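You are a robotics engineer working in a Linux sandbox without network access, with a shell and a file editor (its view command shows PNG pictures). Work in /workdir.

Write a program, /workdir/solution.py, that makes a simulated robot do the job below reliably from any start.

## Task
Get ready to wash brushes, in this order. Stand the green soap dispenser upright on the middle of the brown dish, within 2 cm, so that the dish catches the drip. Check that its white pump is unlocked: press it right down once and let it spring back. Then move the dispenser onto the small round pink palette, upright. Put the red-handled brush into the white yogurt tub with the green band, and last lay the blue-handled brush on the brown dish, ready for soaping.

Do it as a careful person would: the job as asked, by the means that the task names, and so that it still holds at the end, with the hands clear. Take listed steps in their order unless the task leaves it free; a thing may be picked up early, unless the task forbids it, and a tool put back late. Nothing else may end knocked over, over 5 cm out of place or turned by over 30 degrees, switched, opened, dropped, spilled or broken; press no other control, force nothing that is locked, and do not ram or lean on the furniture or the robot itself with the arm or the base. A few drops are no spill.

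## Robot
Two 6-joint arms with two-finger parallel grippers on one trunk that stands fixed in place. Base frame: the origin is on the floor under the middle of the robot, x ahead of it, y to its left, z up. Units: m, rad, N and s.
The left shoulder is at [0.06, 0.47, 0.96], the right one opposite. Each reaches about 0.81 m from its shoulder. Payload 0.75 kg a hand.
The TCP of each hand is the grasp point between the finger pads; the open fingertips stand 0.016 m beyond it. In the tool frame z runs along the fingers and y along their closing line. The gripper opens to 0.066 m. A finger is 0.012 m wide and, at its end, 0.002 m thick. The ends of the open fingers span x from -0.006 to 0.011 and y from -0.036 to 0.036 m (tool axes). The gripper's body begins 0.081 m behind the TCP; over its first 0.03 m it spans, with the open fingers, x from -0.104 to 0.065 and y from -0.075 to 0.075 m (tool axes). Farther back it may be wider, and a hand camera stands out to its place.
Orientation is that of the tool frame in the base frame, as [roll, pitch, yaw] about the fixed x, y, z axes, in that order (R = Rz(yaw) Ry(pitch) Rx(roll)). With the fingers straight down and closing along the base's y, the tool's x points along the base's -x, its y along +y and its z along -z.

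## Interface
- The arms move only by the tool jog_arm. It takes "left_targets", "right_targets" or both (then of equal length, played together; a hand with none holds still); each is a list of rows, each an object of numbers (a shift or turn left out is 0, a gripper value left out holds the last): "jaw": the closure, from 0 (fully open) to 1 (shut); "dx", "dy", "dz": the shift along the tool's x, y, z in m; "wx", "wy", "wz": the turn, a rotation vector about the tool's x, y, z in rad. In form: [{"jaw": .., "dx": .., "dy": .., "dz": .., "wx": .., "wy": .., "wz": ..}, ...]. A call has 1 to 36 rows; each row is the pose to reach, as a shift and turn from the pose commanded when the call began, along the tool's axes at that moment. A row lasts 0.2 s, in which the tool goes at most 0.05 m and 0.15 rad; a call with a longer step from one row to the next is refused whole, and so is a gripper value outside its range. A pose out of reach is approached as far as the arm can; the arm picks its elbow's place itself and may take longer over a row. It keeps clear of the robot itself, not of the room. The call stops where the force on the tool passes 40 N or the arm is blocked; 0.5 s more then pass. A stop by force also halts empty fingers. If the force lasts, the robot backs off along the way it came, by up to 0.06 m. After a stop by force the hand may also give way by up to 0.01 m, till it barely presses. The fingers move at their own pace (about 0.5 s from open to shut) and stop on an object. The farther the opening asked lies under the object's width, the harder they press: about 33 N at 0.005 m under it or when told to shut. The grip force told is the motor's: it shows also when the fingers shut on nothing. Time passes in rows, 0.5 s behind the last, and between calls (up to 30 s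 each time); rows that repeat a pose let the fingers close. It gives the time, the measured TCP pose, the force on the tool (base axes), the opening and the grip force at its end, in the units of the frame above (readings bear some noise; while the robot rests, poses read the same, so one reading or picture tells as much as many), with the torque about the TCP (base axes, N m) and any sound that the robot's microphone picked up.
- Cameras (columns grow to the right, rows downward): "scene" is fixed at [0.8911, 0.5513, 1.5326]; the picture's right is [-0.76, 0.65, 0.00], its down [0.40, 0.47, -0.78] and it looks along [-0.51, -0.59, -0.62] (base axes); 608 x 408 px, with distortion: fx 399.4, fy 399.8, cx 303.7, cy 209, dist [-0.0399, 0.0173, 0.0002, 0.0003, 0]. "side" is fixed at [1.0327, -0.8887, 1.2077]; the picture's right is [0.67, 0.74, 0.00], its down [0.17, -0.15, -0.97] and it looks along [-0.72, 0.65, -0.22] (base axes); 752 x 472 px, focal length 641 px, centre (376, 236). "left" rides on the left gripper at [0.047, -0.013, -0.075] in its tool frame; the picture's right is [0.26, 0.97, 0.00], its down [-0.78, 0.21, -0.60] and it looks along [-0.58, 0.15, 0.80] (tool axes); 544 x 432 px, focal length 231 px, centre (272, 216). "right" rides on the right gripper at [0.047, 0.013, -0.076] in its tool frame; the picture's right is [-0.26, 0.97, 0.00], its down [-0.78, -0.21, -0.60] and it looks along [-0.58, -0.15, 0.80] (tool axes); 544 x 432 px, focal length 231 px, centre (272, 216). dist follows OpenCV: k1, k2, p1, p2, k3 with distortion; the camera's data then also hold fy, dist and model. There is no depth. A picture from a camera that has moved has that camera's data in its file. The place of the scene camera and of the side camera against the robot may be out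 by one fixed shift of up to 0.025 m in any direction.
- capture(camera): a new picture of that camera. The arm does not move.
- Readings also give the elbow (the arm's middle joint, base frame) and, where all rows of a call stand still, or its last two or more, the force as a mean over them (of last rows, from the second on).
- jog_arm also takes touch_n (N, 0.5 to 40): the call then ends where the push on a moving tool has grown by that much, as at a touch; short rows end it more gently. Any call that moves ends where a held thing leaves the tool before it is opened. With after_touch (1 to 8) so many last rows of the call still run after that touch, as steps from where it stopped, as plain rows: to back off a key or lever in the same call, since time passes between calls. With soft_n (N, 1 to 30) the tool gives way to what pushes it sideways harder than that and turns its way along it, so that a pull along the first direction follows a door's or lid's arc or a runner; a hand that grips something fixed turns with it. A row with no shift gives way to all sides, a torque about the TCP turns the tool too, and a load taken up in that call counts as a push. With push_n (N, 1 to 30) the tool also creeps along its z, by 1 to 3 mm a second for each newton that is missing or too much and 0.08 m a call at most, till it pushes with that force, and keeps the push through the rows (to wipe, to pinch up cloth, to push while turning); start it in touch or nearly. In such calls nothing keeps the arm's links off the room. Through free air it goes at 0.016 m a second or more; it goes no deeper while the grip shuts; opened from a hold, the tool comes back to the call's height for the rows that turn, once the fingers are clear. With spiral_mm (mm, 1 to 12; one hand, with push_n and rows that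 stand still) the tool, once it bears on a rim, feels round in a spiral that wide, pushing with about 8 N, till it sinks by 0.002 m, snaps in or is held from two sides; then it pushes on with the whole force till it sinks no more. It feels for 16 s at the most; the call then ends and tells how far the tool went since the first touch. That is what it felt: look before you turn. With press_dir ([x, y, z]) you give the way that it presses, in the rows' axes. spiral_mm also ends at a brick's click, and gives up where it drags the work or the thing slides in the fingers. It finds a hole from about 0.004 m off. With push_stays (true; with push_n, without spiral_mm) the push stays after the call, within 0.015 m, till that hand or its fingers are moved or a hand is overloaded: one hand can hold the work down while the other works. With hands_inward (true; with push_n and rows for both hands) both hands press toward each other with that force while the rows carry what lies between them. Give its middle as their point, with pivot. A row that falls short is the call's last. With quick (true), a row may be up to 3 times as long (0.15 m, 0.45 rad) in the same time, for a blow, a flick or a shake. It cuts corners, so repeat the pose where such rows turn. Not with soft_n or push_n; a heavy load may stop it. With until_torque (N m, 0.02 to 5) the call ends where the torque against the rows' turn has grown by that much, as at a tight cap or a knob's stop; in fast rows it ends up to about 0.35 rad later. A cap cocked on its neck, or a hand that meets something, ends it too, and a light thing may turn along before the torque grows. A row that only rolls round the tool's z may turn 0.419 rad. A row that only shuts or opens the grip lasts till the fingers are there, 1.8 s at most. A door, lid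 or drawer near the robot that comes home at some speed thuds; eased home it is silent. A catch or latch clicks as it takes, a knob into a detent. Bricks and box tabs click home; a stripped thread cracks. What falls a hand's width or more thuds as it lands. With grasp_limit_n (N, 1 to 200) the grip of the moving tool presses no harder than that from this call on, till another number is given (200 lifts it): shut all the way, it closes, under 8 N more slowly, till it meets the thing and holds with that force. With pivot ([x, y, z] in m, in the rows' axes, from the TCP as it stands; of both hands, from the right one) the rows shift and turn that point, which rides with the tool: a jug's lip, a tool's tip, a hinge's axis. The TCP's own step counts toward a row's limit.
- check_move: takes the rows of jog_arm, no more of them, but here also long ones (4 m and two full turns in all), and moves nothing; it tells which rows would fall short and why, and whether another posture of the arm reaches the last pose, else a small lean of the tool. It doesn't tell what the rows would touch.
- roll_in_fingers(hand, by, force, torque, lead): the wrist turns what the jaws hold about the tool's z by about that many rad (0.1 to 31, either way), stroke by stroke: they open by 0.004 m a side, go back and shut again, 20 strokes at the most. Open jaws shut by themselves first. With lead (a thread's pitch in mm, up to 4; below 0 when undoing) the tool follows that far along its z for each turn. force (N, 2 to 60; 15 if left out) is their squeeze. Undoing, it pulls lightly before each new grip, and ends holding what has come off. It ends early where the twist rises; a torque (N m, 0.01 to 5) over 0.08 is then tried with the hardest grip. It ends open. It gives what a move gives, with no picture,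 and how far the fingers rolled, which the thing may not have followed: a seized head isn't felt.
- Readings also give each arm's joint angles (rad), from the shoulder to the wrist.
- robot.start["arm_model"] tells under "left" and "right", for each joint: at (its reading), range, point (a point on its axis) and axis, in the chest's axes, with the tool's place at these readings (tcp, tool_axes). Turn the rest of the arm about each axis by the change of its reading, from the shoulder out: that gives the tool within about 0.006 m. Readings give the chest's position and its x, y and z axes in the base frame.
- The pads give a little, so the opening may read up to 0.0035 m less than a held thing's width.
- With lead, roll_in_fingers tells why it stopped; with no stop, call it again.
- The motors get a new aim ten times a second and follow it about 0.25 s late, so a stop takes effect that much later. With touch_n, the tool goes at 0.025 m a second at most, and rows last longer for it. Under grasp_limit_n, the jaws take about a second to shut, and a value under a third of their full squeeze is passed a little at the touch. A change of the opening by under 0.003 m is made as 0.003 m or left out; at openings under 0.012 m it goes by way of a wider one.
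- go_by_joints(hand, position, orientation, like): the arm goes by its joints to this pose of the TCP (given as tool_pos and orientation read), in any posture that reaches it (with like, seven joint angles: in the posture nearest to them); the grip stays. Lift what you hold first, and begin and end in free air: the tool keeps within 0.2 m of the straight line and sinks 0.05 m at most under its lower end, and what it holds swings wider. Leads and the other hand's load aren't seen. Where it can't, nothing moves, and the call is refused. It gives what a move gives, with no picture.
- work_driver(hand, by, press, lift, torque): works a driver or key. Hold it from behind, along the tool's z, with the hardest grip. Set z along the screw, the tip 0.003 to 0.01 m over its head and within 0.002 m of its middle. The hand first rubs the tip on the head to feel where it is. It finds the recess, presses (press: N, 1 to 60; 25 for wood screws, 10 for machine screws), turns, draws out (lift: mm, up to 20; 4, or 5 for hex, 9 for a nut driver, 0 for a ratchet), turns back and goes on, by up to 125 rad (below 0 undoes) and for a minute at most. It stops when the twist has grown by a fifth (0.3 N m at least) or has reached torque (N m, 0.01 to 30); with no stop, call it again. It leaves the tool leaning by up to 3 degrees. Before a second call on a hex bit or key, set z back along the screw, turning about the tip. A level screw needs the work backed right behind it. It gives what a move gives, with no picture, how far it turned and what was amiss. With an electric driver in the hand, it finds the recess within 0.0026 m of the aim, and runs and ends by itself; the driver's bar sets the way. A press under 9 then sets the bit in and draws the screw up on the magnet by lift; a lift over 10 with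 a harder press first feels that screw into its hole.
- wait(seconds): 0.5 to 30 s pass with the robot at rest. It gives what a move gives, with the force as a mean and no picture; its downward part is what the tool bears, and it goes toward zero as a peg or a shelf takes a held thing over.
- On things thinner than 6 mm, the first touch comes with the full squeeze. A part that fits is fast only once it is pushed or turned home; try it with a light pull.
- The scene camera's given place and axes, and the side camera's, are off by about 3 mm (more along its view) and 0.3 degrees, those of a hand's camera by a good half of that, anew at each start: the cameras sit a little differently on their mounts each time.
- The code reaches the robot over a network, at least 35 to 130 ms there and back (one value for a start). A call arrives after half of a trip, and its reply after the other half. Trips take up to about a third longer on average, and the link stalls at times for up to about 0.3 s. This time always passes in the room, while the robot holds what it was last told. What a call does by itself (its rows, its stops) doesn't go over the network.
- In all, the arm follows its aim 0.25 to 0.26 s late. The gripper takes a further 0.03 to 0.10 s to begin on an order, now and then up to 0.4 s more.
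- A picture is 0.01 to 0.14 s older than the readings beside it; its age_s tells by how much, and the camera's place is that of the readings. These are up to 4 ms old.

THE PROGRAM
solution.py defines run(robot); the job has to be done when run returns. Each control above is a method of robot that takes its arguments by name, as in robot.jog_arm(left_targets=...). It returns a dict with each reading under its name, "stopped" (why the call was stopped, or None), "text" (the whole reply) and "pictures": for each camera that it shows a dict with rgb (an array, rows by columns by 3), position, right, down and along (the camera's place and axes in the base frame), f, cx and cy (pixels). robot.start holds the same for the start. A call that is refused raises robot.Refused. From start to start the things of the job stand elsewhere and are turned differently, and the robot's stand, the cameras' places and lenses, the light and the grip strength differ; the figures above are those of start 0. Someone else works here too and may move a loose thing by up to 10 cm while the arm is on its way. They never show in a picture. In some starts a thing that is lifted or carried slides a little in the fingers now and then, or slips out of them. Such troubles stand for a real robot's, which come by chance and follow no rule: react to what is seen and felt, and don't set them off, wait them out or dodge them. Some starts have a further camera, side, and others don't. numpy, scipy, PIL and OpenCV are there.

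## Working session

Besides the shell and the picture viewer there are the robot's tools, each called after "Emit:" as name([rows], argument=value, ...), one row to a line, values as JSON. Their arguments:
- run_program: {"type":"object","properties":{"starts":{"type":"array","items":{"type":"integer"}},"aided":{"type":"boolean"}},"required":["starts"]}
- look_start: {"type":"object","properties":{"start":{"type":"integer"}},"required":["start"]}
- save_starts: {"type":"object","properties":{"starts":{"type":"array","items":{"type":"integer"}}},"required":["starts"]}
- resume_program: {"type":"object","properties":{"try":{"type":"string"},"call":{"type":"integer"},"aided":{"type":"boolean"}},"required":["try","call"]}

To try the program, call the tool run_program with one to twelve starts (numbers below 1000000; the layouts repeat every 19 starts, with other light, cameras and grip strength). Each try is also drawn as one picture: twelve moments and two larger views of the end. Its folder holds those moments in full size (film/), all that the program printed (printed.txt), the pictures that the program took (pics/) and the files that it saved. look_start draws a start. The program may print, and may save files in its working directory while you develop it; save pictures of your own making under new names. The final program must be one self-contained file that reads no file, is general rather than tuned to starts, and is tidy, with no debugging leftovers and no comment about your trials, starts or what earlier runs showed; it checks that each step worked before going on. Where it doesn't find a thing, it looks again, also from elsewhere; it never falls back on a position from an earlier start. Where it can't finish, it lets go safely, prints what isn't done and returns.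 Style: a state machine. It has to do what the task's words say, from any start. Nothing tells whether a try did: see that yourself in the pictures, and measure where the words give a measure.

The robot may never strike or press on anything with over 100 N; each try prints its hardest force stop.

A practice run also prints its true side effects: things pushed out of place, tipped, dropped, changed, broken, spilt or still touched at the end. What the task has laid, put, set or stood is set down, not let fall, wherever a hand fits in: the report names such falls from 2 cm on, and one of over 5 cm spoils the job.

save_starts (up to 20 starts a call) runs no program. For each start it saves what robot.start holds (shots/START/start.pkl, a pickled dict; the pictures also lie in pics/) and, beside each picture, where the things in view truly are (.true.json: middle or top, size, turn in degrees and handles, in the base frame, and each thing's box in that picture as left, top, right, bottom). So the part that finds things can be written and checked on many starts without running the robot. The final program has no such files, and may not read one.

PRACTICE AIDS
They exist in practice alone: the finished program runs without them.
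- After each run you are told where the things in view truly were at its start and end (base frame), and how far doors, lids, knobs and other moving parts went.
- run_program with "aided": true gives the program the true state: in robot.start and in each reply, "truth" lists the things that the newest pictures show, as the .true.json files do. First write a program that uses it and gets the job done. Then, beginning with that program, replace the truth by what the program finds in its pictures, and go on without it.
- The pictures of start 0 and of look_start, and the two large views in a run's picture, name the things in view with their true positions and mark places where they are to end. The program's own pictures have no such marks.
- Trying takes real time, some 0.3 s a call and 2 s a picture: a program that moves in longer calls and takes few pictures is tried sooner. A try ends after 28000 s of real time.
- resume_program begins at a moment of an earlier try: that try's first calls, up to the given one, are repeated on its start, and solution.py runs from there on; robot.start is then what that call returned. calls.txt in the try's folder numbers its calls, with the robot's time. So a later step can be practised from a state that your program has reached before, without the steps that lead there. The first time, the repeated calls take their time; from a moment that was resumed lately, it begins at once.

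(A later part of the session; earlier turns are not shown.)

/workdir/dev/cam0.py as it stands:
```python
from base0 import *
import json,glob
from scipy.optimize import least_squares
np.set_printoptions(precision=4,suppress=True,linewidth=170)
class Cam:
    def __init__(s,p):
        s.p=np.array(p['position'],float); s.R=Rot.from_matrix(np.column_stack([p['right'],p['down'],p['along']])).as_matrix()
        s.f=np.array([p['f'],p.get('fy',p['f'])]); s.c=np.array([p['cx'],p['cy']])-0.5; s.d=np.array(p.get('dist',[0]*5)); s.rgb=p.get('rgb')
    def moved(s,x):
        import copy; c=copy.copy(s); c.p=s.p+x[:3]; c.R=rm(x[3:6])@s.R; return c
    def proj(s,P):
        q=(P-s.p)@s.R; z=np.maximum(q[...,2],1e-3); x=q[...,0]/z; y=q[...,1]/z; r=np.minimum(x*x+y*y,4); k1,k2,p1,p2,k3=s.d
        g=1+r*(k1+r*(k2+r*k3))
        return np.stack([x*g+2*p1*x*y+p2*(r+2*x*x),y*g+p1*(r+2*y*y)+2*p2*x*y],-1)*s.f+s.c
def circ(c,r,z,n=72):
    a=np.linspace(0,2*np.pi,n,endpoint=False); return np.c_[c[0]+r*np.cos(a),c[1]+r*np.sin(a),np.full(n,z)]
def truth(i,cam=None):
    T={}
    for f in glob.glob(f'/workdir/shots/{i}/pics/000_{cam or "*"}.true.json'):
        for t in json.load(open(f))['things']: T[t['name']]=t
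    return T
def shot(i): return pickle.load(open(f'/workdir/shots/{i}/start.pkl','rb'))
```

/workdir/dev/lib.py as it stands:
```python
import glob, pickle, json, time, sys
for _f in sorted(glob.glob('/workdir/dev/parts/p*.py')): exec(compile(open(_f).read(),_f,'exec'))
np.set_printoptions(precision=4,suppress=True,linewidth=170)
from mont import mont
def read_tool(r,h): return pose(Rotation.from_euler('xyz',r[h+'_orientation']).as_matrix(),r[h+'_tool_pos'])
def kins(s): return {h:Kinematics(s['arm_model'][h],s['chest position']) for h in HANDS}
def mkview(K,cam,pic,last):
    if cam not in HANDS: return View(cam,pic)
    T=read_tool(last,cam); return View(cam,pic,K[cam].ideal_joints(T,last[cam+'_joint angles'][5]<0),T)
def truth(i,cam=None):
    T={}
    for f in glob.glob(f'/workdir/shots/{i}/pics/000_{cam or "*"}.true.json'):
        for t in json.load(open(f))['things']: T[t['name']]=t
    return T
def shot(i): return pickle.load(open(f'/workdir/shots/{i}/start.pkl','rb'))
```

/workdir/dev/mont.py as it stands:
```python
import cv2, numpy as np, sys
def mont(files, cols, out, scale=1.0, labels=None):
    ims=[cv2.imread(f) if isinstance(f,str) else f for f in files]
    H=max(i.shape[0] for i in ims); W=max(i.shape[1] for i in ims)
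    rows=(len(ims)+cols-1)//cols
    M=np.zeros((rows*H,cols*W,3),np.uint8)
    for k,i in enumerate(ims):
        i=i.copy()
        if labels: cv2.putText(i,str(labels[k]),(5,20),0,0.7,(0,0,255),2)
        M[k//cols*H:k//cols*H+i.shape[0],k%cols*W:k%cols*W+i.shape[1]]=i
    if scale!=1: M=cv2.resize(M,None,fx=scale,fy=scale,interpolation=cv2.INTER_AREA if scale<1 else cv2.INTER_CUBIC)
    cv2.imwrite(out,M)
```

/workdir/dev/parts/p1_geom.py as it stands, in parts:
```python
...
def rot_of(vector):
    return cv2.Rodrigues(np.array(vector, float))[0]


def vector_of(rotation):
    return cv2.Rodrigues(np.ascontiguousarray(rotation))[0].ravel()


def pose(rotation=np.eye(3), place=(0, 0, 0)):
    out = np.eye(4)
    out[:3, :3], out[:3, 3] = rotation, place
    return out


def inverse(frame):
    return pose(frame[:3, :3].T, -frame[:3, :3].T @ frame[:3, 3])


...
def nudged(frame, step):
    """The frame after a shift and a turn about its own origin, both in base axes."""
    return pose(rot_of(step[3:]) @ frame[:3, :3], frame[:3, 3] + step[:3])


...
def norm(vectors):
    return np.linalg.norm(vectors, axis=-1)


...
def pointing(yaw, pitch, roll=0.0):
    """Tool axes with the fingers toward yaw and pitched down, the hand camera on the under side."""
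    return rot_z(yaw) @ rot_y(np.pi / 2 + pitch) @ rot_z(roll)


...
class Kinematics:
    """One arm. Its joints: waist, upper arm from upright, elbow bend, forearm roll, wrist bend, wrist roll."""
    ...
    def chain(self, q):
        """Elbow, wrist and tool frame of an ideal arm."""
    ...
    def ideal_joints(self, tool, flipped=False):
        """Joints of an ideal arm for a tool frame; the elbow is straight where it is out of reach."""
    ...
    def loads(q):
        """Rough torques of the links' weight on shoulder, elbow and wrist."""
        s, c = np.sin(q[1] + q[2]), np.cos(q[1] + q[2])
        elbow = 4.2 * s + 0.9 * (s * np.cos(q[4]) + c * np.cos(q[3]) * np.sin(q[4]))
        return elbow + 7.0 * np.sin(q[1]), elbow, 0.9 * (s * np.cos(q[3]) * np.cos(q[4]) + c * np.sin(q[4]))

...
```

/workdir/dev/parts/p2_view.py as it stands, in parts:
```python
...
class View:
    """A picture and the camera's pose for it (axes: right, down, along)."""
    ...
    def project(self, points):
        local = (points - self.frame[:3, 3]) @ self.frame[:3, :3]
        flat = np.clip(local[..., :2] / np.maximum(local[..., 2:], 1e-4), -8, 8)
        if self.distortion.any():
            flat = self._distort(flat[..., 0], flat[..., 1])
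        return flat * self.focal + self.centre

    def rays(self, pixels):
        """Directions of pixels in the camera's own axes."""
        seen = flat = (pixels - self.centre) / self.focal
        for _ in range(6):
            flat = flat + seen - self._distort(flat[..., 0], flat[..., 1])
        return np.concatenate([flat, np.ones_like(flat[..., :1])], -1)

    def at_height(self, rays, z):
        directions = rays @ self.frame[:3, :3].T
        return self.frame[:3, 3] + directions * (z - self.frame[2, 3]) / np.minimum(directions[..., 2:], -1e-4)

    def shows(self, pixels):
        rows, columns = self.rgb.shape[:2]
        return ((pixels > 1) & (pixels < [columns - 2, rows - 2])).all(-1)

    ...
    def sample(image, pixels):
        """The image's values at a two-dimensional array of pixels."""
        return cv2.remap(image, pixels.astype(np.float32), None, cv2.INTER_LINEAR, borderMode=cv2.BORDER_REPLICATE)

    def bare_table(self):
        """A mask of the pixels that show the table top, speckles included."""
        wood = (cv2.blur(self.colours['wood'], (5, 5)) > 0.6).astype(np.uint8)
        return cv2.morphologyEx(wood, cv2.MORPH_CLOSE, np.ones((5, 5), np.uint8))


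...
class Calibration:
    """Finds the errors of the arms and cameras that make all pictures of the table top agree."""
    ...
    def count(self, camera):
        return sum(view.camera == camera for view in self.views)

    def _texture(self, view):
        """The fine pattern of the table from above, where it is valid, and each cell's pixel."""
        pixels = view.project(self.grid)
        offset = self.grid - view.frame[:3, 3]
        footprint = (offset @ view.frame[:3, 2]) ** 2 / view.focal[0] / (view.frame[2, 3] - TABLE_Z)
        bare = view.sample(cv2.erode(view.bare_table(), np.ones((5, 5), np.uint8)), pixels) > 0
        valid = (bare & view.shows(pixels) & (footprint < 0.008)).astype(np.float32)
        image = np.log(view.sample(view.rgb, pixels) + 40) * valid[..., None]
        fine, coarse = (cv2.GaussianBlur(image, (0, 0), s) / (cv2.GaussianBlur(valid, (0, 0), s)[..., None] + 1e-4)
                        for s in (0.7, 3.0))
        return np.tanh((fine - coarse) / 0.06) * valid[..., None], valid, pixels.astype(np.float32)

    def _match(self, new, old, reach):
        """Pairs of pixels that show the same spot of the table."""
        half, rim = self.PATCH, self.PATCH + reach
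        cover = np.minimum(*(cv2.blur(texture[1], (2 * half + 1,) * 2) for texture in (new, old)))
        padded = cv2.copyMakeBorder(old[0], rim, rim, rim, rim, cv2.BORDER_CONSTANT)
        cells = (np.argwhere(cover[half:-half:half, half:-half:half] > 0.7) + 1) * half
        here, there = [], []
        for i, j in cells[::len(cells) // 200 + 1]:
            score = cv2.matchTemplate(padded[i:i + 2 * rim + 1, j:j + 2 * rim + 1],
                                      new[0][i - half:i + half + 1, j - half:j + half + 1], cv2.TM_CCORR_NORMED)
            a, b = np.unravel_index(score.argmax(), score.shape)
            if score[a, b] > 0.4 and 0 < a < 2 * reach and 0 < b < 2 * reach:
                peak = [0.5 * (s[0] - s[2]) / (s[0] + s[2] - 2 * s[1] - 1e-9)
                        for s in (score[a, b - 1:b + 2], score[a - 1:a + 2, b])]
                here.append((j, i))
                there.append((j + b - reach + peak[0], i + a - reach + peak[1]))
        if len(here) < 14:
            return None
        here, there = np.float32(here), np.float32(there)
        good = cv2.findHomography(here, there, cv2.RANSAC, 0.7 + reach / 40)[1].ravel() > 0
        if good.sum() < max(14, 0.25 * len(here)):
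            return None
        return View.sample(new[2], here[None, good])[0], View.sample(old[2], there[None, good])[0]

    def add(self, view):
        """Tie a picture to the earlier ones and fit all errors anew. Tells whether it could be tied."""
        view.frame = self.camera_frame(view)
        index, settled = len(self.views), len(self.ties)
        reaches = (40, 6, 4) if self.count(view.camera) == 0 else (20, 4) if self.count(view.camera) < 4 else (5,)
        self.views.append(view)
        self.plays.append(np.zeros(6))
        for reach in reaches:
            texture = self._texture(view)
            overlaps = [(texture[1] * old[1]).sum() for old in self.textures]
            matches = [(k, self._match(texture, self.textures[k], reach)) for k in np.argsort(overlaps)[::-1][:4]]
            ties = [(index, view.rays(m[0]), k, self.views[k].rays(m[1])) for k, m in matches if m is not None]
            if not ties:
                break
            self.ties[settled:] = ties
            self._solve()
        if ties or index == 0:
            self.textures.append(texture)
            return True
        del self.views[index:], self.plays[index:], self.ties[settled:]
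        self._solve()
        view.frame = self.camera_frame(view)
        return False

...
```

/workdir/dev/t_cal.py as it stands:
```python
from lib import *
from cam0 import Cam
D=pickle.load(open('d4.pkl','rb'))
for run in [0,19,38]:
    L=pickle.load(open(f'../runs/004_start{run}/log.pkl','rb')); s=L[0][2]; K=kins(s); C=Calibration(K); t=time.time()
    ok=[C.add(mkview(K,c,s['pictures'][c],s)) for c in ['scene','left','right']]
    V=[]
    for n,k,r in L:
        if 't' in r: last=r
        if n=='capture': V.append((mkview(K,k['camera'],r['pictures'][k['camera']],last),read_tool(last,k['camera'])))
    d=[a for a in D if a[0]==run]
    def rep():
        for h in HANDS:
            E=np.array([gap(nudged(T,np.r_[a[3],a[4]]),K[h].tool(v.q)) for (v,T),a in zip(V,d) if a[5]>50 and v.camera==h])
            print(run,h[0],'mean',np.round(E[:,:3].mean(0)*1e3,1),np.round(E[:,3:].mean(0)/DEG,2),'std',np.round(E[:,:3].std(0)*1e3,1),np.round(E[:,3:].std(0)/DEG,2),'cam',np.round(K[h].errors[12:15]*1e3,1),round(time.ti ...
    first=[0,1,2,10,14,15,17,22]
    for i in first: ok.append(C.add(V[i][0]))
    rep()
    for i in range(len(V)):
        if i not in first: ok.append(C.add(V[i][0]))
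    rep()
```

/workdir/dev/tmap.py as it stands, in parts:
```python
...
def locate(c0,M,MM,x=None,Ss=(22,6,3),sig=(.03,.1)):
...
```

View /workdir/view/a.png

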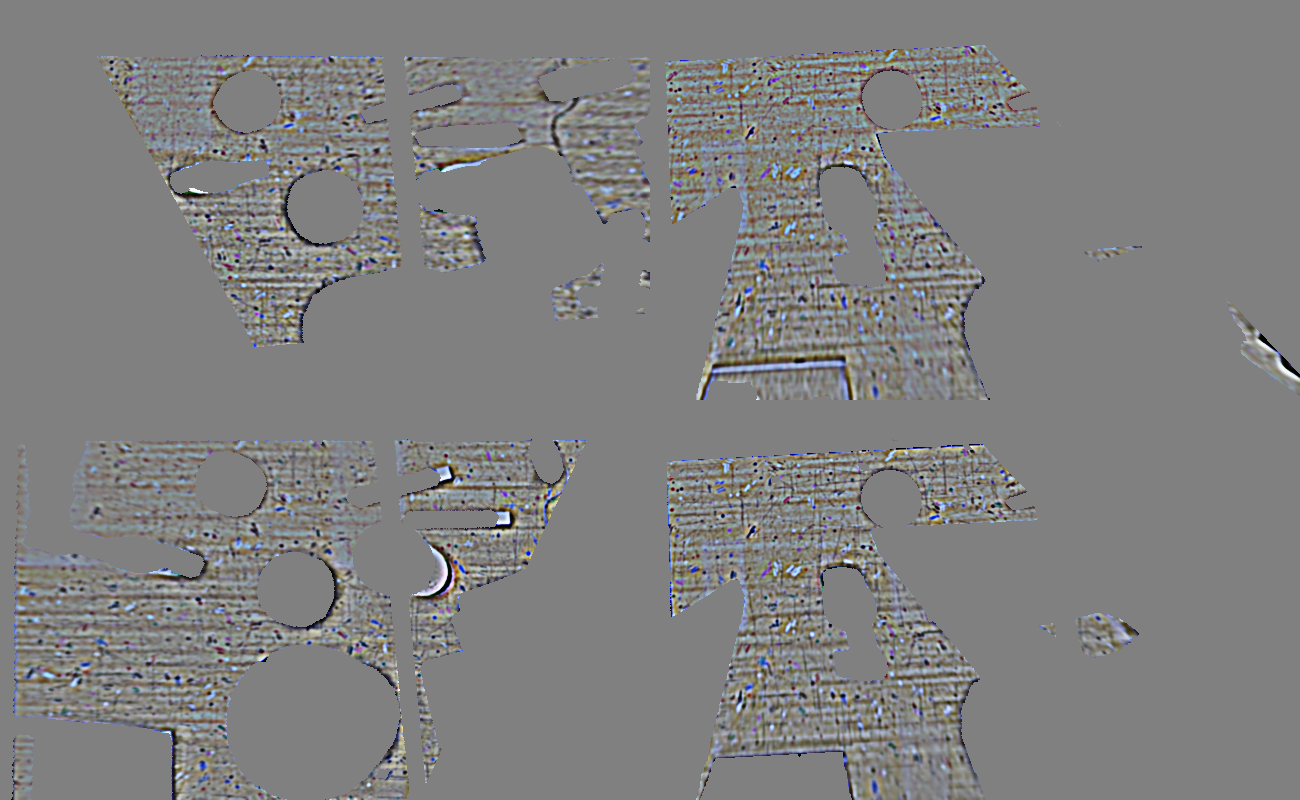

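```bash
cd /workdir/dev; cat > t3.py <<'E'
from lib import *
import tmap, os
if not os.path.exists('gt3.pkl'):
    M,MM,XS,OFF=pickle.load(open('map0.pkl','rb')); GT=[]
    for i in range(39):
        s=shot(i)
        for h in HANDS:
            if s[h+'_tool_pos'][1]<-.5: continue
            c=tmap.Cam(s['pictures'][h]); c.p=c.p+OFF[i%19]
            best=(None,0,9)
            for x0 in [(0,0),(3,0),(-3,0),(0,3),(0,-3),(-3,-3),(3,3),(3,-3),(-3,3)]:
                o=tmap.locate(c,M+np.random.randn(*M.shape).astype(np.float32)*.002,MM,np.r_[0,0,0,np.radians(x0),0],sig=(.01,.1))
                if o[1]>best[1]: best=o
                if o[1]>110 and o[2]<.3: break
            GT.append((i,h,best[0],XS[i],best[1]))
    pickle.dump(GT,open('gt3.pkl','wb'))
    for i,h,x,_,n in GT:
        if h=='left' or i<19: print(i,h[0],np.round(x[3:]/DEG,1),n,end=' | ')
E
time python3 t3.py
```

```text
0 l [-1.7 -1.  -0.8] 202 | 1 l [ 0.5  0.3 -0.3] 189 | 2 l [ 0.   1.1 -1.4] 168 | 2 r [-3.  -1.3  3. ] 316 | 3 l [-1.7  2.3  0.8] 207 | 3 r [ 1.8  2.1 -2.9] 324 | 4 l [ 1.5 -1.1  0.4] 189 | 5 l [ 2.2 -2.1 -0.4] 184 | 6 l [ 1.8 -1.4  0.1] 178 | 6 r [ 1.3 -2.5 -1.9] 347 | 7 l [-0.7  1.4  2.5] 204 | 8 l [ 2.2 -2.6  3.5] 188 | 8 r [-0.3  1.4 -0.1] 322 | 9 l [ 3.5 -1.3  3.3] 148 | 10 l [-0.8  2.9 -1.7] 210 | 10 r [-0.7  0.1 -1.7] 329 | 11 l [ 0.  -0.8  0.8] 164 | 12 l [ 2.5 -1.4  1.5] 156 | 13 l [-0.2 -2.7 -2.6] 224 | 14 l [ 3.3 -2.6 -1.9] 189 | 14 r [1.9 2.  1.4] 312 | 15 l [-0.1 -0.9 -1.3] 222 | 16 l [-0.7  2.6  0.4] 166 | 17 l [ 0.4 -4.7  2.7] 202 | 18 l [1.9 0.8 0.9] 165 | 19 l [-1.7 -1.1 -1. ] 207 | 20 l [ 0.6  0.7 -0.1] 162 | 21 l [-0.3  1.3 -1.7] 215 | 22 l [-1.3  2.1  0.9] 209 | 23 l [ 1.3 -1.5  0.1] 195 | 24 l [ 2.1 -2.2 -0. ] 182 | 25 l [ 1.7 -1.3 -0. ] 206 | 26 l [-0.7  1.5  2.8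] 194 | 27 l [ 2.  -2.7  3.6] 173 | 28 l [ 3.9 -1.1  3.4] 168 | 29 l [-0.9  2.7 -2. ] 231 | 30 l [ 0.1 -0.9  0.8] 190 | 31 l [ 2.5 -1.6  1.1] 152 | 32 l [-1.  -2.5 -2.5] 266 | 33 l [ 3.4 -2.  -1.8] 202 | 34 l [ 0.1 -1.1 -1.2] 198 | 35 l [-0.4  2.8 -0. ] 187 | 36 l [ 0.7 -4.9  2. ] 179 | 37 l [1.9 0.6 0.8] 150 | 38 l [-1.8 -1.4 -0.9] 205 | 
real	0m57.961s
user	0m57.032s
sys	0m1.609s
```

```bash
cd /workdir/dev; cat > t4.py <<'E'
from lib import *
GT=pickle.load(open('gt3.pkl','rb'))
def texture(C,view,mode,s0):
    pixels = view.project(C.grid)
    offset = C.grid - view.frame[:3, 3]
    footprint = (offset @ view.frame[:3, 2]) ** 2 / view.focal[0] / (view.frame[2, 3] - TABLE_Z)
    bare = view.sample(cv2.erode(view.bare_table(), np.ones((5, 5), np.uint8)), pixels) > 0
    valid = (bare & view.shows(pixels) & (footprint < 0.008)).astype(np.float32)
    image = np.log(view.sample(view.rgb, pixels) + 40) * valid[..., None]
    bl=lambda sx,sy: cv2.GaussianBlur(image, (0, 0), sx,sigmaY=sy) / (cv2.GaussianBlur(valid, (0, 0), sx,sigmaY=sy)[..., None] + 1e-4)
    d=bl(s0,s0)-(bl(4,s0) if 'g' in mode else bl(3,3))
    if 'w' in mode:
        w,v=np.linalg.eigh(np.cov(d[valid>0].T)); d=d@(v/np.sqrt(w+.02*w.max())@v.T).astype(np.float32)
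    d=d/d[valid>0].std()
    return np.tanh(d/2.5)*valid[...,None],valid,pixels.astype(np.float32)
def match(new,old,reach,half):
    rim=half+reach
    cover = np.minimum(*(cv2.blur(t[1], (2 * half + 1,) * 2) for t in (new, old)))
    padded = cv2.copyMakeBorder(old[0], rim, rim, rim, rim, cv2.BORDER_CONSTANT)
    en=cv2.boxFilter((padded**2).sum(2),-1,(2*half+1,)*2,normalize=False); en=np.sqrt(np.maximum(en,0)+.1*(2*half+1)**2*3*.16)
    cells = (np.argwhere(cover[half:-half:half, half:-half:half] > 0.6) + 1) * half
    A=[];B=[];S=[]
    for i,j in cells[::len(cells)//150+1]:
        p=new[0][i - half:i + half + 1, j - half:j + half + 1]
        sc = cv2.matchTemplate(padded[i:i + 2 * rim + 1, j:j + 2 * rim + 1],p, cv2.TM_CCORR)/en[i+half:i+half+2*reach+1,j+half:j+half+2*reach+1]/np.linalg.norm(p)
        a, b = np.unravel_index(sc.argmax(), sc.shape); A.append((j,i)); B.append((j+b-reach,i+a-reach)); S.append(sc[a,b])
    return np.float32(A),np.float32(B),np.array(S)
VV=[]
for i,h,x,xs,n in GT:
    s=shot(i); K=kins(s); VV.append((mkview(K,'scene',s['pictures']['scene'],s),mkview(K,h,s['pictures'][h],s)))
C=Calibration(K)
for mode,s0,half in [('',.7,14),('w',.7,14),('g',.7,14),('gw',.7,14),('gw',1.1,14),('gw',1.1,18)]:
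    N=[];SG=[];SB=[]
    for (i,h,x,xs,n),(a,b) in zip(GT,VV):
        fa,fb=a.frame,b.frame; ta,tb=texture(C,a,mode,s0),texture(C,b,mode,s0)
        A,B,S=match(tb,ta,36,half)
        a.frame,b.frame=nudged(fa,xs),nudged(fb,x)
        e=norm(a.at_height(a.rays(View.sample(ta[2],B[None])[0]),.78)-b.at_height(b.rays(View.sample(tb[2],A[None])[0]),.78))
        a.frame,b.frame=fa,fb; N.append(((e<.005).sum(),len(e))); SG+=list(S[e<.005]); SB+=list(S[e>.005])
    N=np.array(N); print(mode,s0,half,'good',np.sort(N[:,0])[:10],'frac',np.round(np.percentile(N[:,0]/N[:,1],[0,10,50]),2),'scores',np.percentile(SG,[10,50]),np.percentile(SB,[50,90]))
E
time python3 t4.py
```

```text
 0.7 14 good [40 59 62 64 64 65 65 67 72 72] frac [0.48 0.73 0.84] scores [0.3929 0.5917] [0.3466 0.5257]
w 0.7 14 good [48 59 63 63 68 71 74 75 75 76] frac [0.58 0.77 0.88] scores [0.334  0.5335] [0.2632 0.4591]
g 0.7 14 good [39 52 54 56 58 62 64 66 71 72] frac [0.47 0.67 0.81] scores [0.355  0.5506] [0.3296 0.5223]
gw 0.7 14 good [45 56 59 62 62 64 67 72 74 75] frac [0.54 0.73 0.86] scores [0.3195 0.5254] [0.2705 0.4359]
gw 1.1 14 good [43 54 60 60 63 64 64 70 72 72] frac [0.52 0.71 0.85] scores [0.3449 0.5549] [0.2952 0.4722]
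gw 1.1 18 good [31 37 37 39 45 45 45 46 47 47] frac [0.53 0.75 0.89] scores [0.3202 0.527 ] [0.263  0.4422]
real	1m32.010s
user	1m31.918s
sys	0m1.992s
```

```bash
cd /workdir/dev; cat > ed.py <<'E'
import glob
def sub(part,old,new,count=1):
    f=glob.glob(f'/workdir/dev/parts/{part}*.py')[0] if not part.endswith('.py') else part
    s=open(f).read(); assert s.count(old)>=1,('missing',old[:70]); assert count==0 or s.count(old)==count,('many',s.count(old),old[:70])
    open(f,'w').write(s.replace(old,new))
def between(part,a,b,new):
    f=glob.glob(f'/workdir/dev/parts/{part}*.py')[0] if not part.endswith('.py') else part
    s=open(f).read(); assert s.count(a)==1,('start',s.count(a),a); i=s.index(a); j=s.index(b,i+1) if b else len(s)
    open(f,'w').write(s[:i]+new+s[j:])
E
python3 - <<'E'
from ed import *
sub('p2',"""        return np.tanh((fine - coarse) / 0.06) * valid[..., None], valid, pixels.astype(np.float32)
""","""        detail = (fine - coarse) * valid[..., None]
        power, axes = np.linalg.eigh(detail.reshape(-1, 3).T @ detail.reshape(-1, 3) / (valid.sum() + 1))
        detail = detail @ (axes / np.sqrt(power + 0.02 * power.max() + 1e-8) @ axes.T)
        return np.tanh(detail / 2).astype(np.float32), valid, pixels.astype(np.float32)
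""")
between('p2',"        cells = (np.argwhere(cover","                peak = [","""        energy = np.sqrt(cv2.blur((padded ** 2).sum(2), (2 * half + 1,) * 2) + 0.04) * (2 * half + 1)
        cells = (np.argwhere(cover[half:-half:half, half:-half:half] > 0.65) + 1) * half
        here, there = [], []
        for i, j in cells[::len(cells) // 200 + 1]:
            patch = new[0][i - half:i + half + 1, j - half:j + half + 1]
            score = cv2.matchTemplate(padded[i:i + 2 * rim + 1, j:j + 2 * rim + 1], patch, cv2.TM_CCORR)
            score /= energy[i + half:, j + half:][:2 * reach + 1, :2 * reach + 1] * (np.linalg.norm(patch) + 1e-6)
            a, b = np.unravel_index(score.argmax(), score.shape)
            if score[a, b] > 0.3 and 0 < a < 2 * reach and 0 < b < 2 * reach:
""")
sub('p2',"(40, 6, 4)","(45, 6, 4)")
E
python3 t_cal.py; cat > an6.py <<'E'
from lib import *
for h in HANDS:
 for run in [0,19,38]:
    L=pickle.load(open(f'../runs/004_start{run}/log.pkl','rb')); s=L[0][2]; K=kins(s)[h]
    T=read_tool(s,h); qp=K.ideal_joints(T); D=[]
    for n,k,r in L[1:]:
        if n!='jog_arm' or h+'_targets' not in k: continue
        if any('out of reach' in a for a in r): break
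        w=k[h+'_targets'][-1]; T=T@pose(rot_of([w['wx'],w['wy'],w['wz']]),[w['dx'],w['dy'],w['dz']])
        q=K.ideal_joints(read_tool(r,h)); ld=np.zeros(6); ld[[1,2,4]]=K.loads(q)
        D.append((K.ideal_joints(T)-q,q-qp,ld)); qp=q
    D=np.array(D); out=[]
    for j in range(6):
        m=np.abs(D[:,1,j])>.002; e,dq,ld=D[m,:,j].T
        A=np.c_[np.sign(dq),np.ones_like(dq)] if j not in (1,) else np.c_[np.sign(dq),np.sign(dq)*np.abs(ld),np.ones_like(dq)]
        x=np.linalg.lstsq(A,e,rcond=None)[0]; out.append(f'{np.round(x*1e3,1)}~{(A@x-e).std()*1e3:.1f}')
    print(h[0],run,*out)
E
python3 an6.py
```

```text
0 l mean [ 0.4 -2.5  0.5] [-0.01 -0.07 -0.25] std [0.9 0.9 0.3] [0.06 0.07 0.04] cam [-0.7  1.1 -0.3] 7.5 10010111111
0 r mean [-0.5 -2.9  0.5] [ 0.01 -0.   -0.22] std [0.6 0.4 0.3] [0.05 0.09 0.05] cam [ 0.7 -0.2 -0.2] 7.5 10010111111
0 l mean [ 0.3 -2.6 -0.1] [-0.06 -0.1  -0.24] std [0.8 0.9 0.3] [0.06 0.07 0.04] cam [-0.6  1.2 -0.4] 14.9 1001011111111111111111111111
0 r mean [-0.3 -2.2 -0.2] [ 0.   -0.05 -0.22] std [0.5 0.3 0.3] [0.04 0.04 0.03] cam [ 0.4 -0.1 -0.7] 14.9 1001011111111111111111111111
19 l mean [1.  4.9 2. ] [0.88 1.84 1.11] std [0.5 0.5 1.5] [0.17 0.13 0.09] cam [0. 0. 0.] 4.1 10000000000
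19 r mean [-4.5  2.1  3.1] [-0.36 -1.17  3.13] std [3.2 1.8 1.6] [0.99 0.86 0.21] cam [0. 0. 0.] 4.1 10000000000
19 l mean [10.   2.8  1.9] [0.3  0.11 0.22] std [0.2 0.4 0.8] [0.07 0.09 0.05] cam [-0.5  0.1 -0. ] 9.1 1000000000000000000000000011
19 r mean [-4.5  2.1  2.7] [-0.36 -1.17  3.13] std [3.2 1.8 1.6] [0.99 0.86 0.21] cam [0. 0. 0.] 9.1 1000000000000000000000000011
38 l mean [ 0.   6.1 -0.5] [1.08 2.01 1.  ] std [1.2 0.7 1.5] [0.22 0.14 0.08] cam [0. 0. 0.] 4.5 10000000000
38 r mean [-3.   3.1 -1. ] [-0.34 -1.1   3.11] std [1.8 1.9 1.3] [1.01 0.85 0.2 ] cam [0. 0. 0.] 4.5 10000000000
38 l mean [ 0.   6.1 -0.5] [1.08 2.01 1.  ] std [1.2 0.7 1.5] [0.22 0.14 0.08] cam [0. 0. 0.] 9.5 1000000000000000000000000000
38 r mean [-3.   3.1 -1. ] [-0.34 -1.1   3.11] std [1.8 1.9 1.3] [1.01 0.85 0.2 ] cam [0. 0. 0.] 9.5 1000000000000000000000000000
l 0 [ 2.1 -1.9]~2.5 [26.5 -1.4 -5.3]~3.7 [ 6.5 -0.5]~5.2 [ 0.9 10.9]~8.0 [5.1 0.2]~4.5 [ 2.8 -6.7]~7.2
l 19 [ 2.1 -1.8]~2.0 [17.5 -0.2 -4. ]~2.7 [ 6.8 -3.7]~4.8 [2.7 9.9]~6.7 [4.8 0.5]~4.6 [ 4.6 -3.2]~6.4
l 38 [ 1.4 -3.9]~2.3 [15.7  0.1 -3.9]~3.7 [ 5.9 -2.2]~5.7 [ 0.7 16.5]~18.6 [ 3.8 -1.5]~3.4 [  2.6 -10. ]~18.2
r 0 [ 3.  -3.3]~5.7 [ 15.   -0.8 -10.4]~4.3 [ 7.3 -7.9]~5.7 [10.  18.2]~12.0 [ 5.  -0.9]~4.7 [  8.2 -12.2]~11.4
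r 19 [ 2.  -2.6]~4.7 [ 23.7  -1.8 -11.6]~1.8 [ 6.6 -4.9]~6.5 [ 9.9 15. ]~14.5 [-0.3 -5. ]~5.8 [10.6 -8.4]~12.9
r 38 [0.7 2.6]~3.0 [ 8.8  1.1 -2.4]~2.5 [10.3 -5.9]~2.9 [ 7.1 -4.7]~7.2 [1.1 2.2]~5.2 [ 3.7 -0.5]~6.2
```

```bash
cd /workdir/dev; cat > t2.py <<'E'
from lib import *
L=pickle.load(open(f'../runs/004_start38/log.pkl','rb')); s=L[0][2]; K=kins(s); C=Calibration(K)
m0=C._match; fh=cv2.findHomography
def f(*a):
    o=fh(*a); print('H',len(a[0]),o[1].sum()); return o
cv2.findHomography=f
def m(a,b,r):
    o=m0(a,b,r); print(r,None if o is None else len(o[0]),K['left'].errors[:6]/DEG, C.scene_error); return o
C._match=m
print([C.add(mkview(K,c,s['pictures'][c],s)) for c in ['scene','left']])
print(vector_of(rot_of([1e-5,0,0])),vector_of(rot_of([1e-6,0,0])))
E
python3 t2.py
```

```text
H 94 85
45 85 [0. 0. 0. 0. 0. 0.] [0. 0. 0. 0. 0. 0.]
6 None [-0.9563 -0.5231 -0.2793  0.292  -1.3511  0.136 ] [ 0.0104 -0.0063 -0.0167 -0.0015  0.0001  0.0006]
[True, False]
[0. 0. 0.] [0. 0. 0.]
```

```bash
cd /workdir/dev; python3 - <<'E'
from ed import *
sub('p2','''        """The fine pattern of the table from above, where it is valid, and each cell's pixel."""
''','''        """The fine pattern of the table from above, where it is valid, each cell's pixel, and the pose used."""
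''')
sub('p2',"valid, pixels.astype(np.float32)\n","""valid, pixels.astype(np.float32), view.frame

    def _old_texture(self, index):
        if norm(gap(self.textures[index][3], self.views[index].frame)) > 0.002:
            self.textures[index] = self._texture(self.views[index])
        return self.textures[index]
""")
sub('p2',"self._match(texture, self.textures[k], reach)","self._match(texture, self._old_texture(k), reach)")
E
python3 t_cal.py
cat > parts/p3_arm.py <<'E'
# ---------------------------------------------------------------- moving the arms

class Arm:
    """Drives one arm along paths of joint readings, leading each joint by its friction."""

    def __init__(self, link, hand):
        self.link, self.hand = link, hand
        self.kinematics = Kinematics(link.readings['arm_model'][hand], link.readings['chest position'])
        self.command = self.read_tool()
        self.friction = np.array([0.003, 0.017, 0.008, 0.004, 0.006, 0.004])
        self.bias = np.zeros(6)

    def reading(self, name):
        return self.link.readings[f'{self.hand}_{name}']

    def read_tool(self):
        return pose(Rotation.from_euler('xyz', self.reading('orientation')).as_matrix(), self.reading('tool_pos'))

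    @property
    def q(self):
        return self.kinematics.ideal_joints(self.read_tool(), self.reading('joint angles')[5] < 0)

    @property
    def tool(self):
        return self.kinematics.tool(self.q)

    def send(self, commands, jaw=None, **options):
        rows = []
        for command in commands:
            step = gap(np.eye(4), inverse(self.command) @ command)
            rows.append(dict(zip(('dx', 'dy', 'dz', 'wx', 'wy', 'wz'), map(float, step))))
            if jaw is not None:
                rows[-1]['jaw'] = float(jaw)
        reply = self.link.call('jog_arm', **{f'{self.hand}_targets': rows}, **options)
        self.command = commands[-1]
        return reply


E
cat > e2.py <<'E'
import pickle
LOG=[]
class Link:
    def __init__(s,robot): s.robot=robot; s.readings=dict(robot.start); LOG.append(('start',{},robot.start))
    def call(s,name,**k):
        r=getattr(s.robot,name)(**k); LOG.append((name,k,r)); s.readings.update(r); return r
def run(robot):
    l=Link(robot); rng=np.random.default_rng(0)
    try:
        for h,p,yaw in [('right',(.45,-.35,1.05),-10),('left',(.48,.25,1.05),-30)]:
            a=Arm(l,h); K=a.kinematics
            T=pose(pointing(yaw*DEG,55*DEG),p)
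            r=l.call('go_by_joints',hand=h,position=list(p),orientation=list(map(float,Rotation.from_matrix(T[:3,:3]).as_euler('xyz'))))
            a.command=T; q0=K.ideal_joints(T); q=q0.copy()
            l.call('wait',seconds=2)
            for i in range(40):
                q1=q0+rng.uniform(-1,1,6)*np.array([.1,.07,.07,.15,.15,.3]) if i%2==0 else q+rng.uniform(-1,1,6)*np.array([.01,.04,.02,.015,.015,.015])
                n=8 if i%2==0 else 2
                a.send([K.chain(q+(q1-q)*(1-np.cos(np.pi*k/n))/2)[2] for k in range(1,n+1)]); q=q1
                if i%8==0: l.call('wait',seconds=1)
    finally: pickle.dump(LOG,open('log.pkl','wb'))
E
cat parts/p*.py e2.py > ../solution.py
```

```text
0 l mean [ 0.3 -2.5 -0.1] [-0.1  -0.11 -0.24] std [0.9 0.8 0.3] [0.06 0.07 0.04] cam [-0.9  1.2 -0.5] 8.0 11111111111
0 r mean [-0.8 -2.4  0.2] [-0.01 -0.05 -0.24] std [0.6 0.4 0.3] [0.04 0.05 0.03] cam [ 0.3 -0.3 -0.4] 8.0 11111111111
0 l mean [ 0.  -2.5 -0.2] [-0.09 -0.11 -0.24] std [0.8 0.9 0.3] [0.06 0.07 0.04] cam [-0.8  1.3 -0.4] 16.0 1111111111111111111111111111
0 r mean [-0.5 -2.3 -0.2] [-0.01 -0.06 -0.23] std [0.6 0.3 0.3] [0.04 0.04 0.02] cam [ 0.3 -0.2 -0.9] 16.0 1111111111111111111111111111
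19 l mean [ 1.5 -0.5  1.6] [-0.09 -0.04 -0.12] std [0.8 0.4 0.3] [0.04 0.08 0.04] cam [-0.7 -0.5  1.1] 7.9 11111111111
19 r mean [-1.4 -1.9  0.4] [-0.1   0.02 -0.17] std [1.1 0.6 1. ] [0.06 0.07 0.06] cam [-1.6 -0.4  1.2] 7.9 11111111111
19 l mean [ 1.  -0.2  2.8] [-0.09 -0.02 -0.09] std [0.5 0.3 0.3] [0.05 0.08 0.05] cam [-0.3 -0.   2.3] 15.4 1111111111111111111111111111
19 r mean [-1.1 -2.   1.5] [-0.1   0.06 -0.1 ] std [1.1 0.7 1. ] [0.06 0.07 0.04] cam [-1.3  0.1  2. ] 15.4 1111111111111111111111111111
38 l mean [ 0.7  0.6 -0.9] [ 0.09  0.11 -0.21] std [1.2 0.7 0.3] [0.13 0.13 0.04] cam [-1.7 -1.3 -0.7] 9.0 11111111111
38 r mean [-1.6 -2.3 -1.7] [-0.02  0.14 -0.25] std [1.3 0.6 0.4] [0.06 0.1  0.04] cam [-1.5  0.5 -1.6] 9.0 11111111111
38 l mean [-0.3  0.5  0.6] [ 0.09  0.12 -0.22] std [1.  0.6 0.3] [0.13 0.12 0.04] cam [-1.1 -0.9  0.7] 16.7 1111111111111111111111111111
38 r mean [-1.8 -2.  -2.4] [-0.05  0.11 -0.21] std [1.3 0.6 0.3] [0.05 0.08 0.03] cam [-1.5  0.4 -2.6] 16.7 1111111111111111111111111111
```

Emit:
run_program(starts=[1])

```text
start 1: the program ran to its end; ended at 158 s after 94 calls; force stops 0; side effects: none; picture: runs/005_start1/film.png
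truly, at the start (base frame, m): soap dispenser middle [0.538, -0.275, 0.848], turned 90.0 degrees; glazed dish middle [0.616, -0.027, 0.793], turned -104.0 degrees; soap dispenser pump middle [0.538, -0.285, 0.938], slid to -0.0 (shut 0.0, open 0.013); round palette middle [0.463, -0.106, 0.786], turned 168.0 degrees; wash brush middle [0.45, 0.271, 0.786], turned -60.0 degrees; yogurt tub middle [0.615, 0.201, 0.844], turned 21.0 degrees; glaze brush middle [0.331, 0.099, 0.786], turned 85.0 degrees
truly, at the end (base frame, m): soap dispenser middle [0.538, -0.275, 0.848], turned 90.0 degrees; glazed dish middle [0.616, -0.027, 0.793], turned -104.0 degrees; soap dispenser pump middle [0.538, -0.285, 0.938], slid to -0.0 (shut 0.0, open 0.013); round palette middle [0.463, -0.106, 0.786], turned 168.0 degrees; wash brush middle [0.45, 0.271, 0.786], turned -60.0 degrees; yogurt tub middle [0.615, 0.201, 0.844], turned 21.0 degrees; glaze brush middle [0.331, 0.099, 0.786], turned 85.0 degrees; card set middle [0.655, 0.382, 0.828], turned 117.0 degrees; card set middle [0.645, 0.386, 0.822], turned 120.0 degrees; card set middle [0.64, 0.388, 0.819], turned 108.0 degrees; card set middle [0.649, 0.387, 0.825], turned 112.0 degrees; paperback book middle [0.643, 0.364, 0.797], turned 110.0 degrees; string spool middle [0.36, 0.45, 0.818], turned 90.0 degrees; twine offcut middle [0.46, 0.454, 0.782]; class timetable middle [0.693, 0.382, 0.808], its own corners [[0.791, 0.33, 0.791], [0.727, 0.487, 0.789], [0.592, 0.433, 0.814], [0.656, 0.275, 0.814]], 100% lying open; card packet middle [0.834, 0.356, 0.789], turned 126.0 degrees
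truly, parts that move: soap dispenser pump slides from 0 (shut) to 13 (open) mm: -0 at the start, -0 to -0 on the way, -0 at the end; stickered laptop lid turns from 0 (shut) to 135 (open) degrees: 107 at the start, 107 to 107 on the way, 107 at the end
```

```bash
cd /workdir/dev; cat > an7.py <<'E'
from lib import *
L=pickle.load(open(sorted(glob.glob('../runs/*/log.pkl'))[-1],'rb')); s=L[0][2]
im=np.full((600,1500,3),255,np.uint8)
for hi,h in enumerate(HANDS):
    K=kins(s)[h]; D=[]; T=None
    for n,k,r in L[1:]:
        if n=='go_by_joints':
            T=pose(Rotation.from_euler('xyz',k['orientation']).as_matrix(),k['position']) if k['hand']==h else None
            if T is not None: print(r['t'],gap(T,read_tool(r,h)),[a for a in r if 'left' not in a[:5] and 'right' not in a[:5]]); qp=K.ideal_joints(read_tool(r,h))
        if T is None: continue
        q=K.ideal_joints(read_tool(r,h))
        if n=='wait': print('creep',np.round((q-qp)*1e3,1))
        if n=='jog_arm':
            w=k[h+'_targets'][-1]; T=T@pose(rot_of([w['wx'],w['wy'],w['wz']]),[w['dx'],w['dy'],w['dz']])
            D.append((K.ideal_joints(T)-q,q-qp))
        qp=q
    D=np.array(D)
    for j in range(6):
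        c=np.array([125+250*j,150+300*hi])
        for t in range(-3,4): cv2.line(im,c+[-110,t*40],c+[110,t*40],(200,200,200) if t else (0,0,0))
        cv2.line(im,c+[0,-130],c+[0,130],(0,0,0))
        for k,(e,dq) in enumerate(D[:,:,j]): cv2.circle(im,(c+[100*np.tanh(dq/.03),-e*4000]).astype(int),3,(255-k*6,0,k*6),-1)
cv2.imwrite('../view/a.png',im)
E
python3 an7.py
```

```text
80.9 [ 0.0009 -0.0029 -0.0181  0.0198  0.0403 -0.002 ] ['stopped', 'text', 't', 'chest position', 'chest axes', 'pictures']
creep [ 0.6 -0.8  1.4  0.7 -1.6  1.7]
creep [-1.1  0.6  1.8  1.8 -0.6  0.8]
creep [-0.9 -0.1 -3.1  1.1  0.  -1.3]
creep [ 0.5  0.6 -0.  -0.6 -0.5  0.8]
creep [ 0.4  0.9 -2.5 -0.2  1.6  0.4]
creep [ 1.   0.6  2.3  1.4 -3.  -2.6]
2.2 [ 0.002   0.0001 -0.0133 -0.0138  0.0357 -0.0013] ['stopped', 'text', 't', 'chest position', 'chest axes', 'pictures']
creep [ 1.6 -0.4  0.1 -2.1 -0.6  6.7]
creep [ 0.6 -0.8 -1.3 -1.2  0.4  1.6]
creep [-2.2 -0.8  1.1 -2.6 -2.3 -0.6]
creep [-1.   0.2  0.7  2.3  1.2 -4.1]
creep [ 0.3  1.7 -2.7  0.3 -0.   1.5]
creep [-0.3 -0.8  1.2  0.1 -0.4 -0.2]
```

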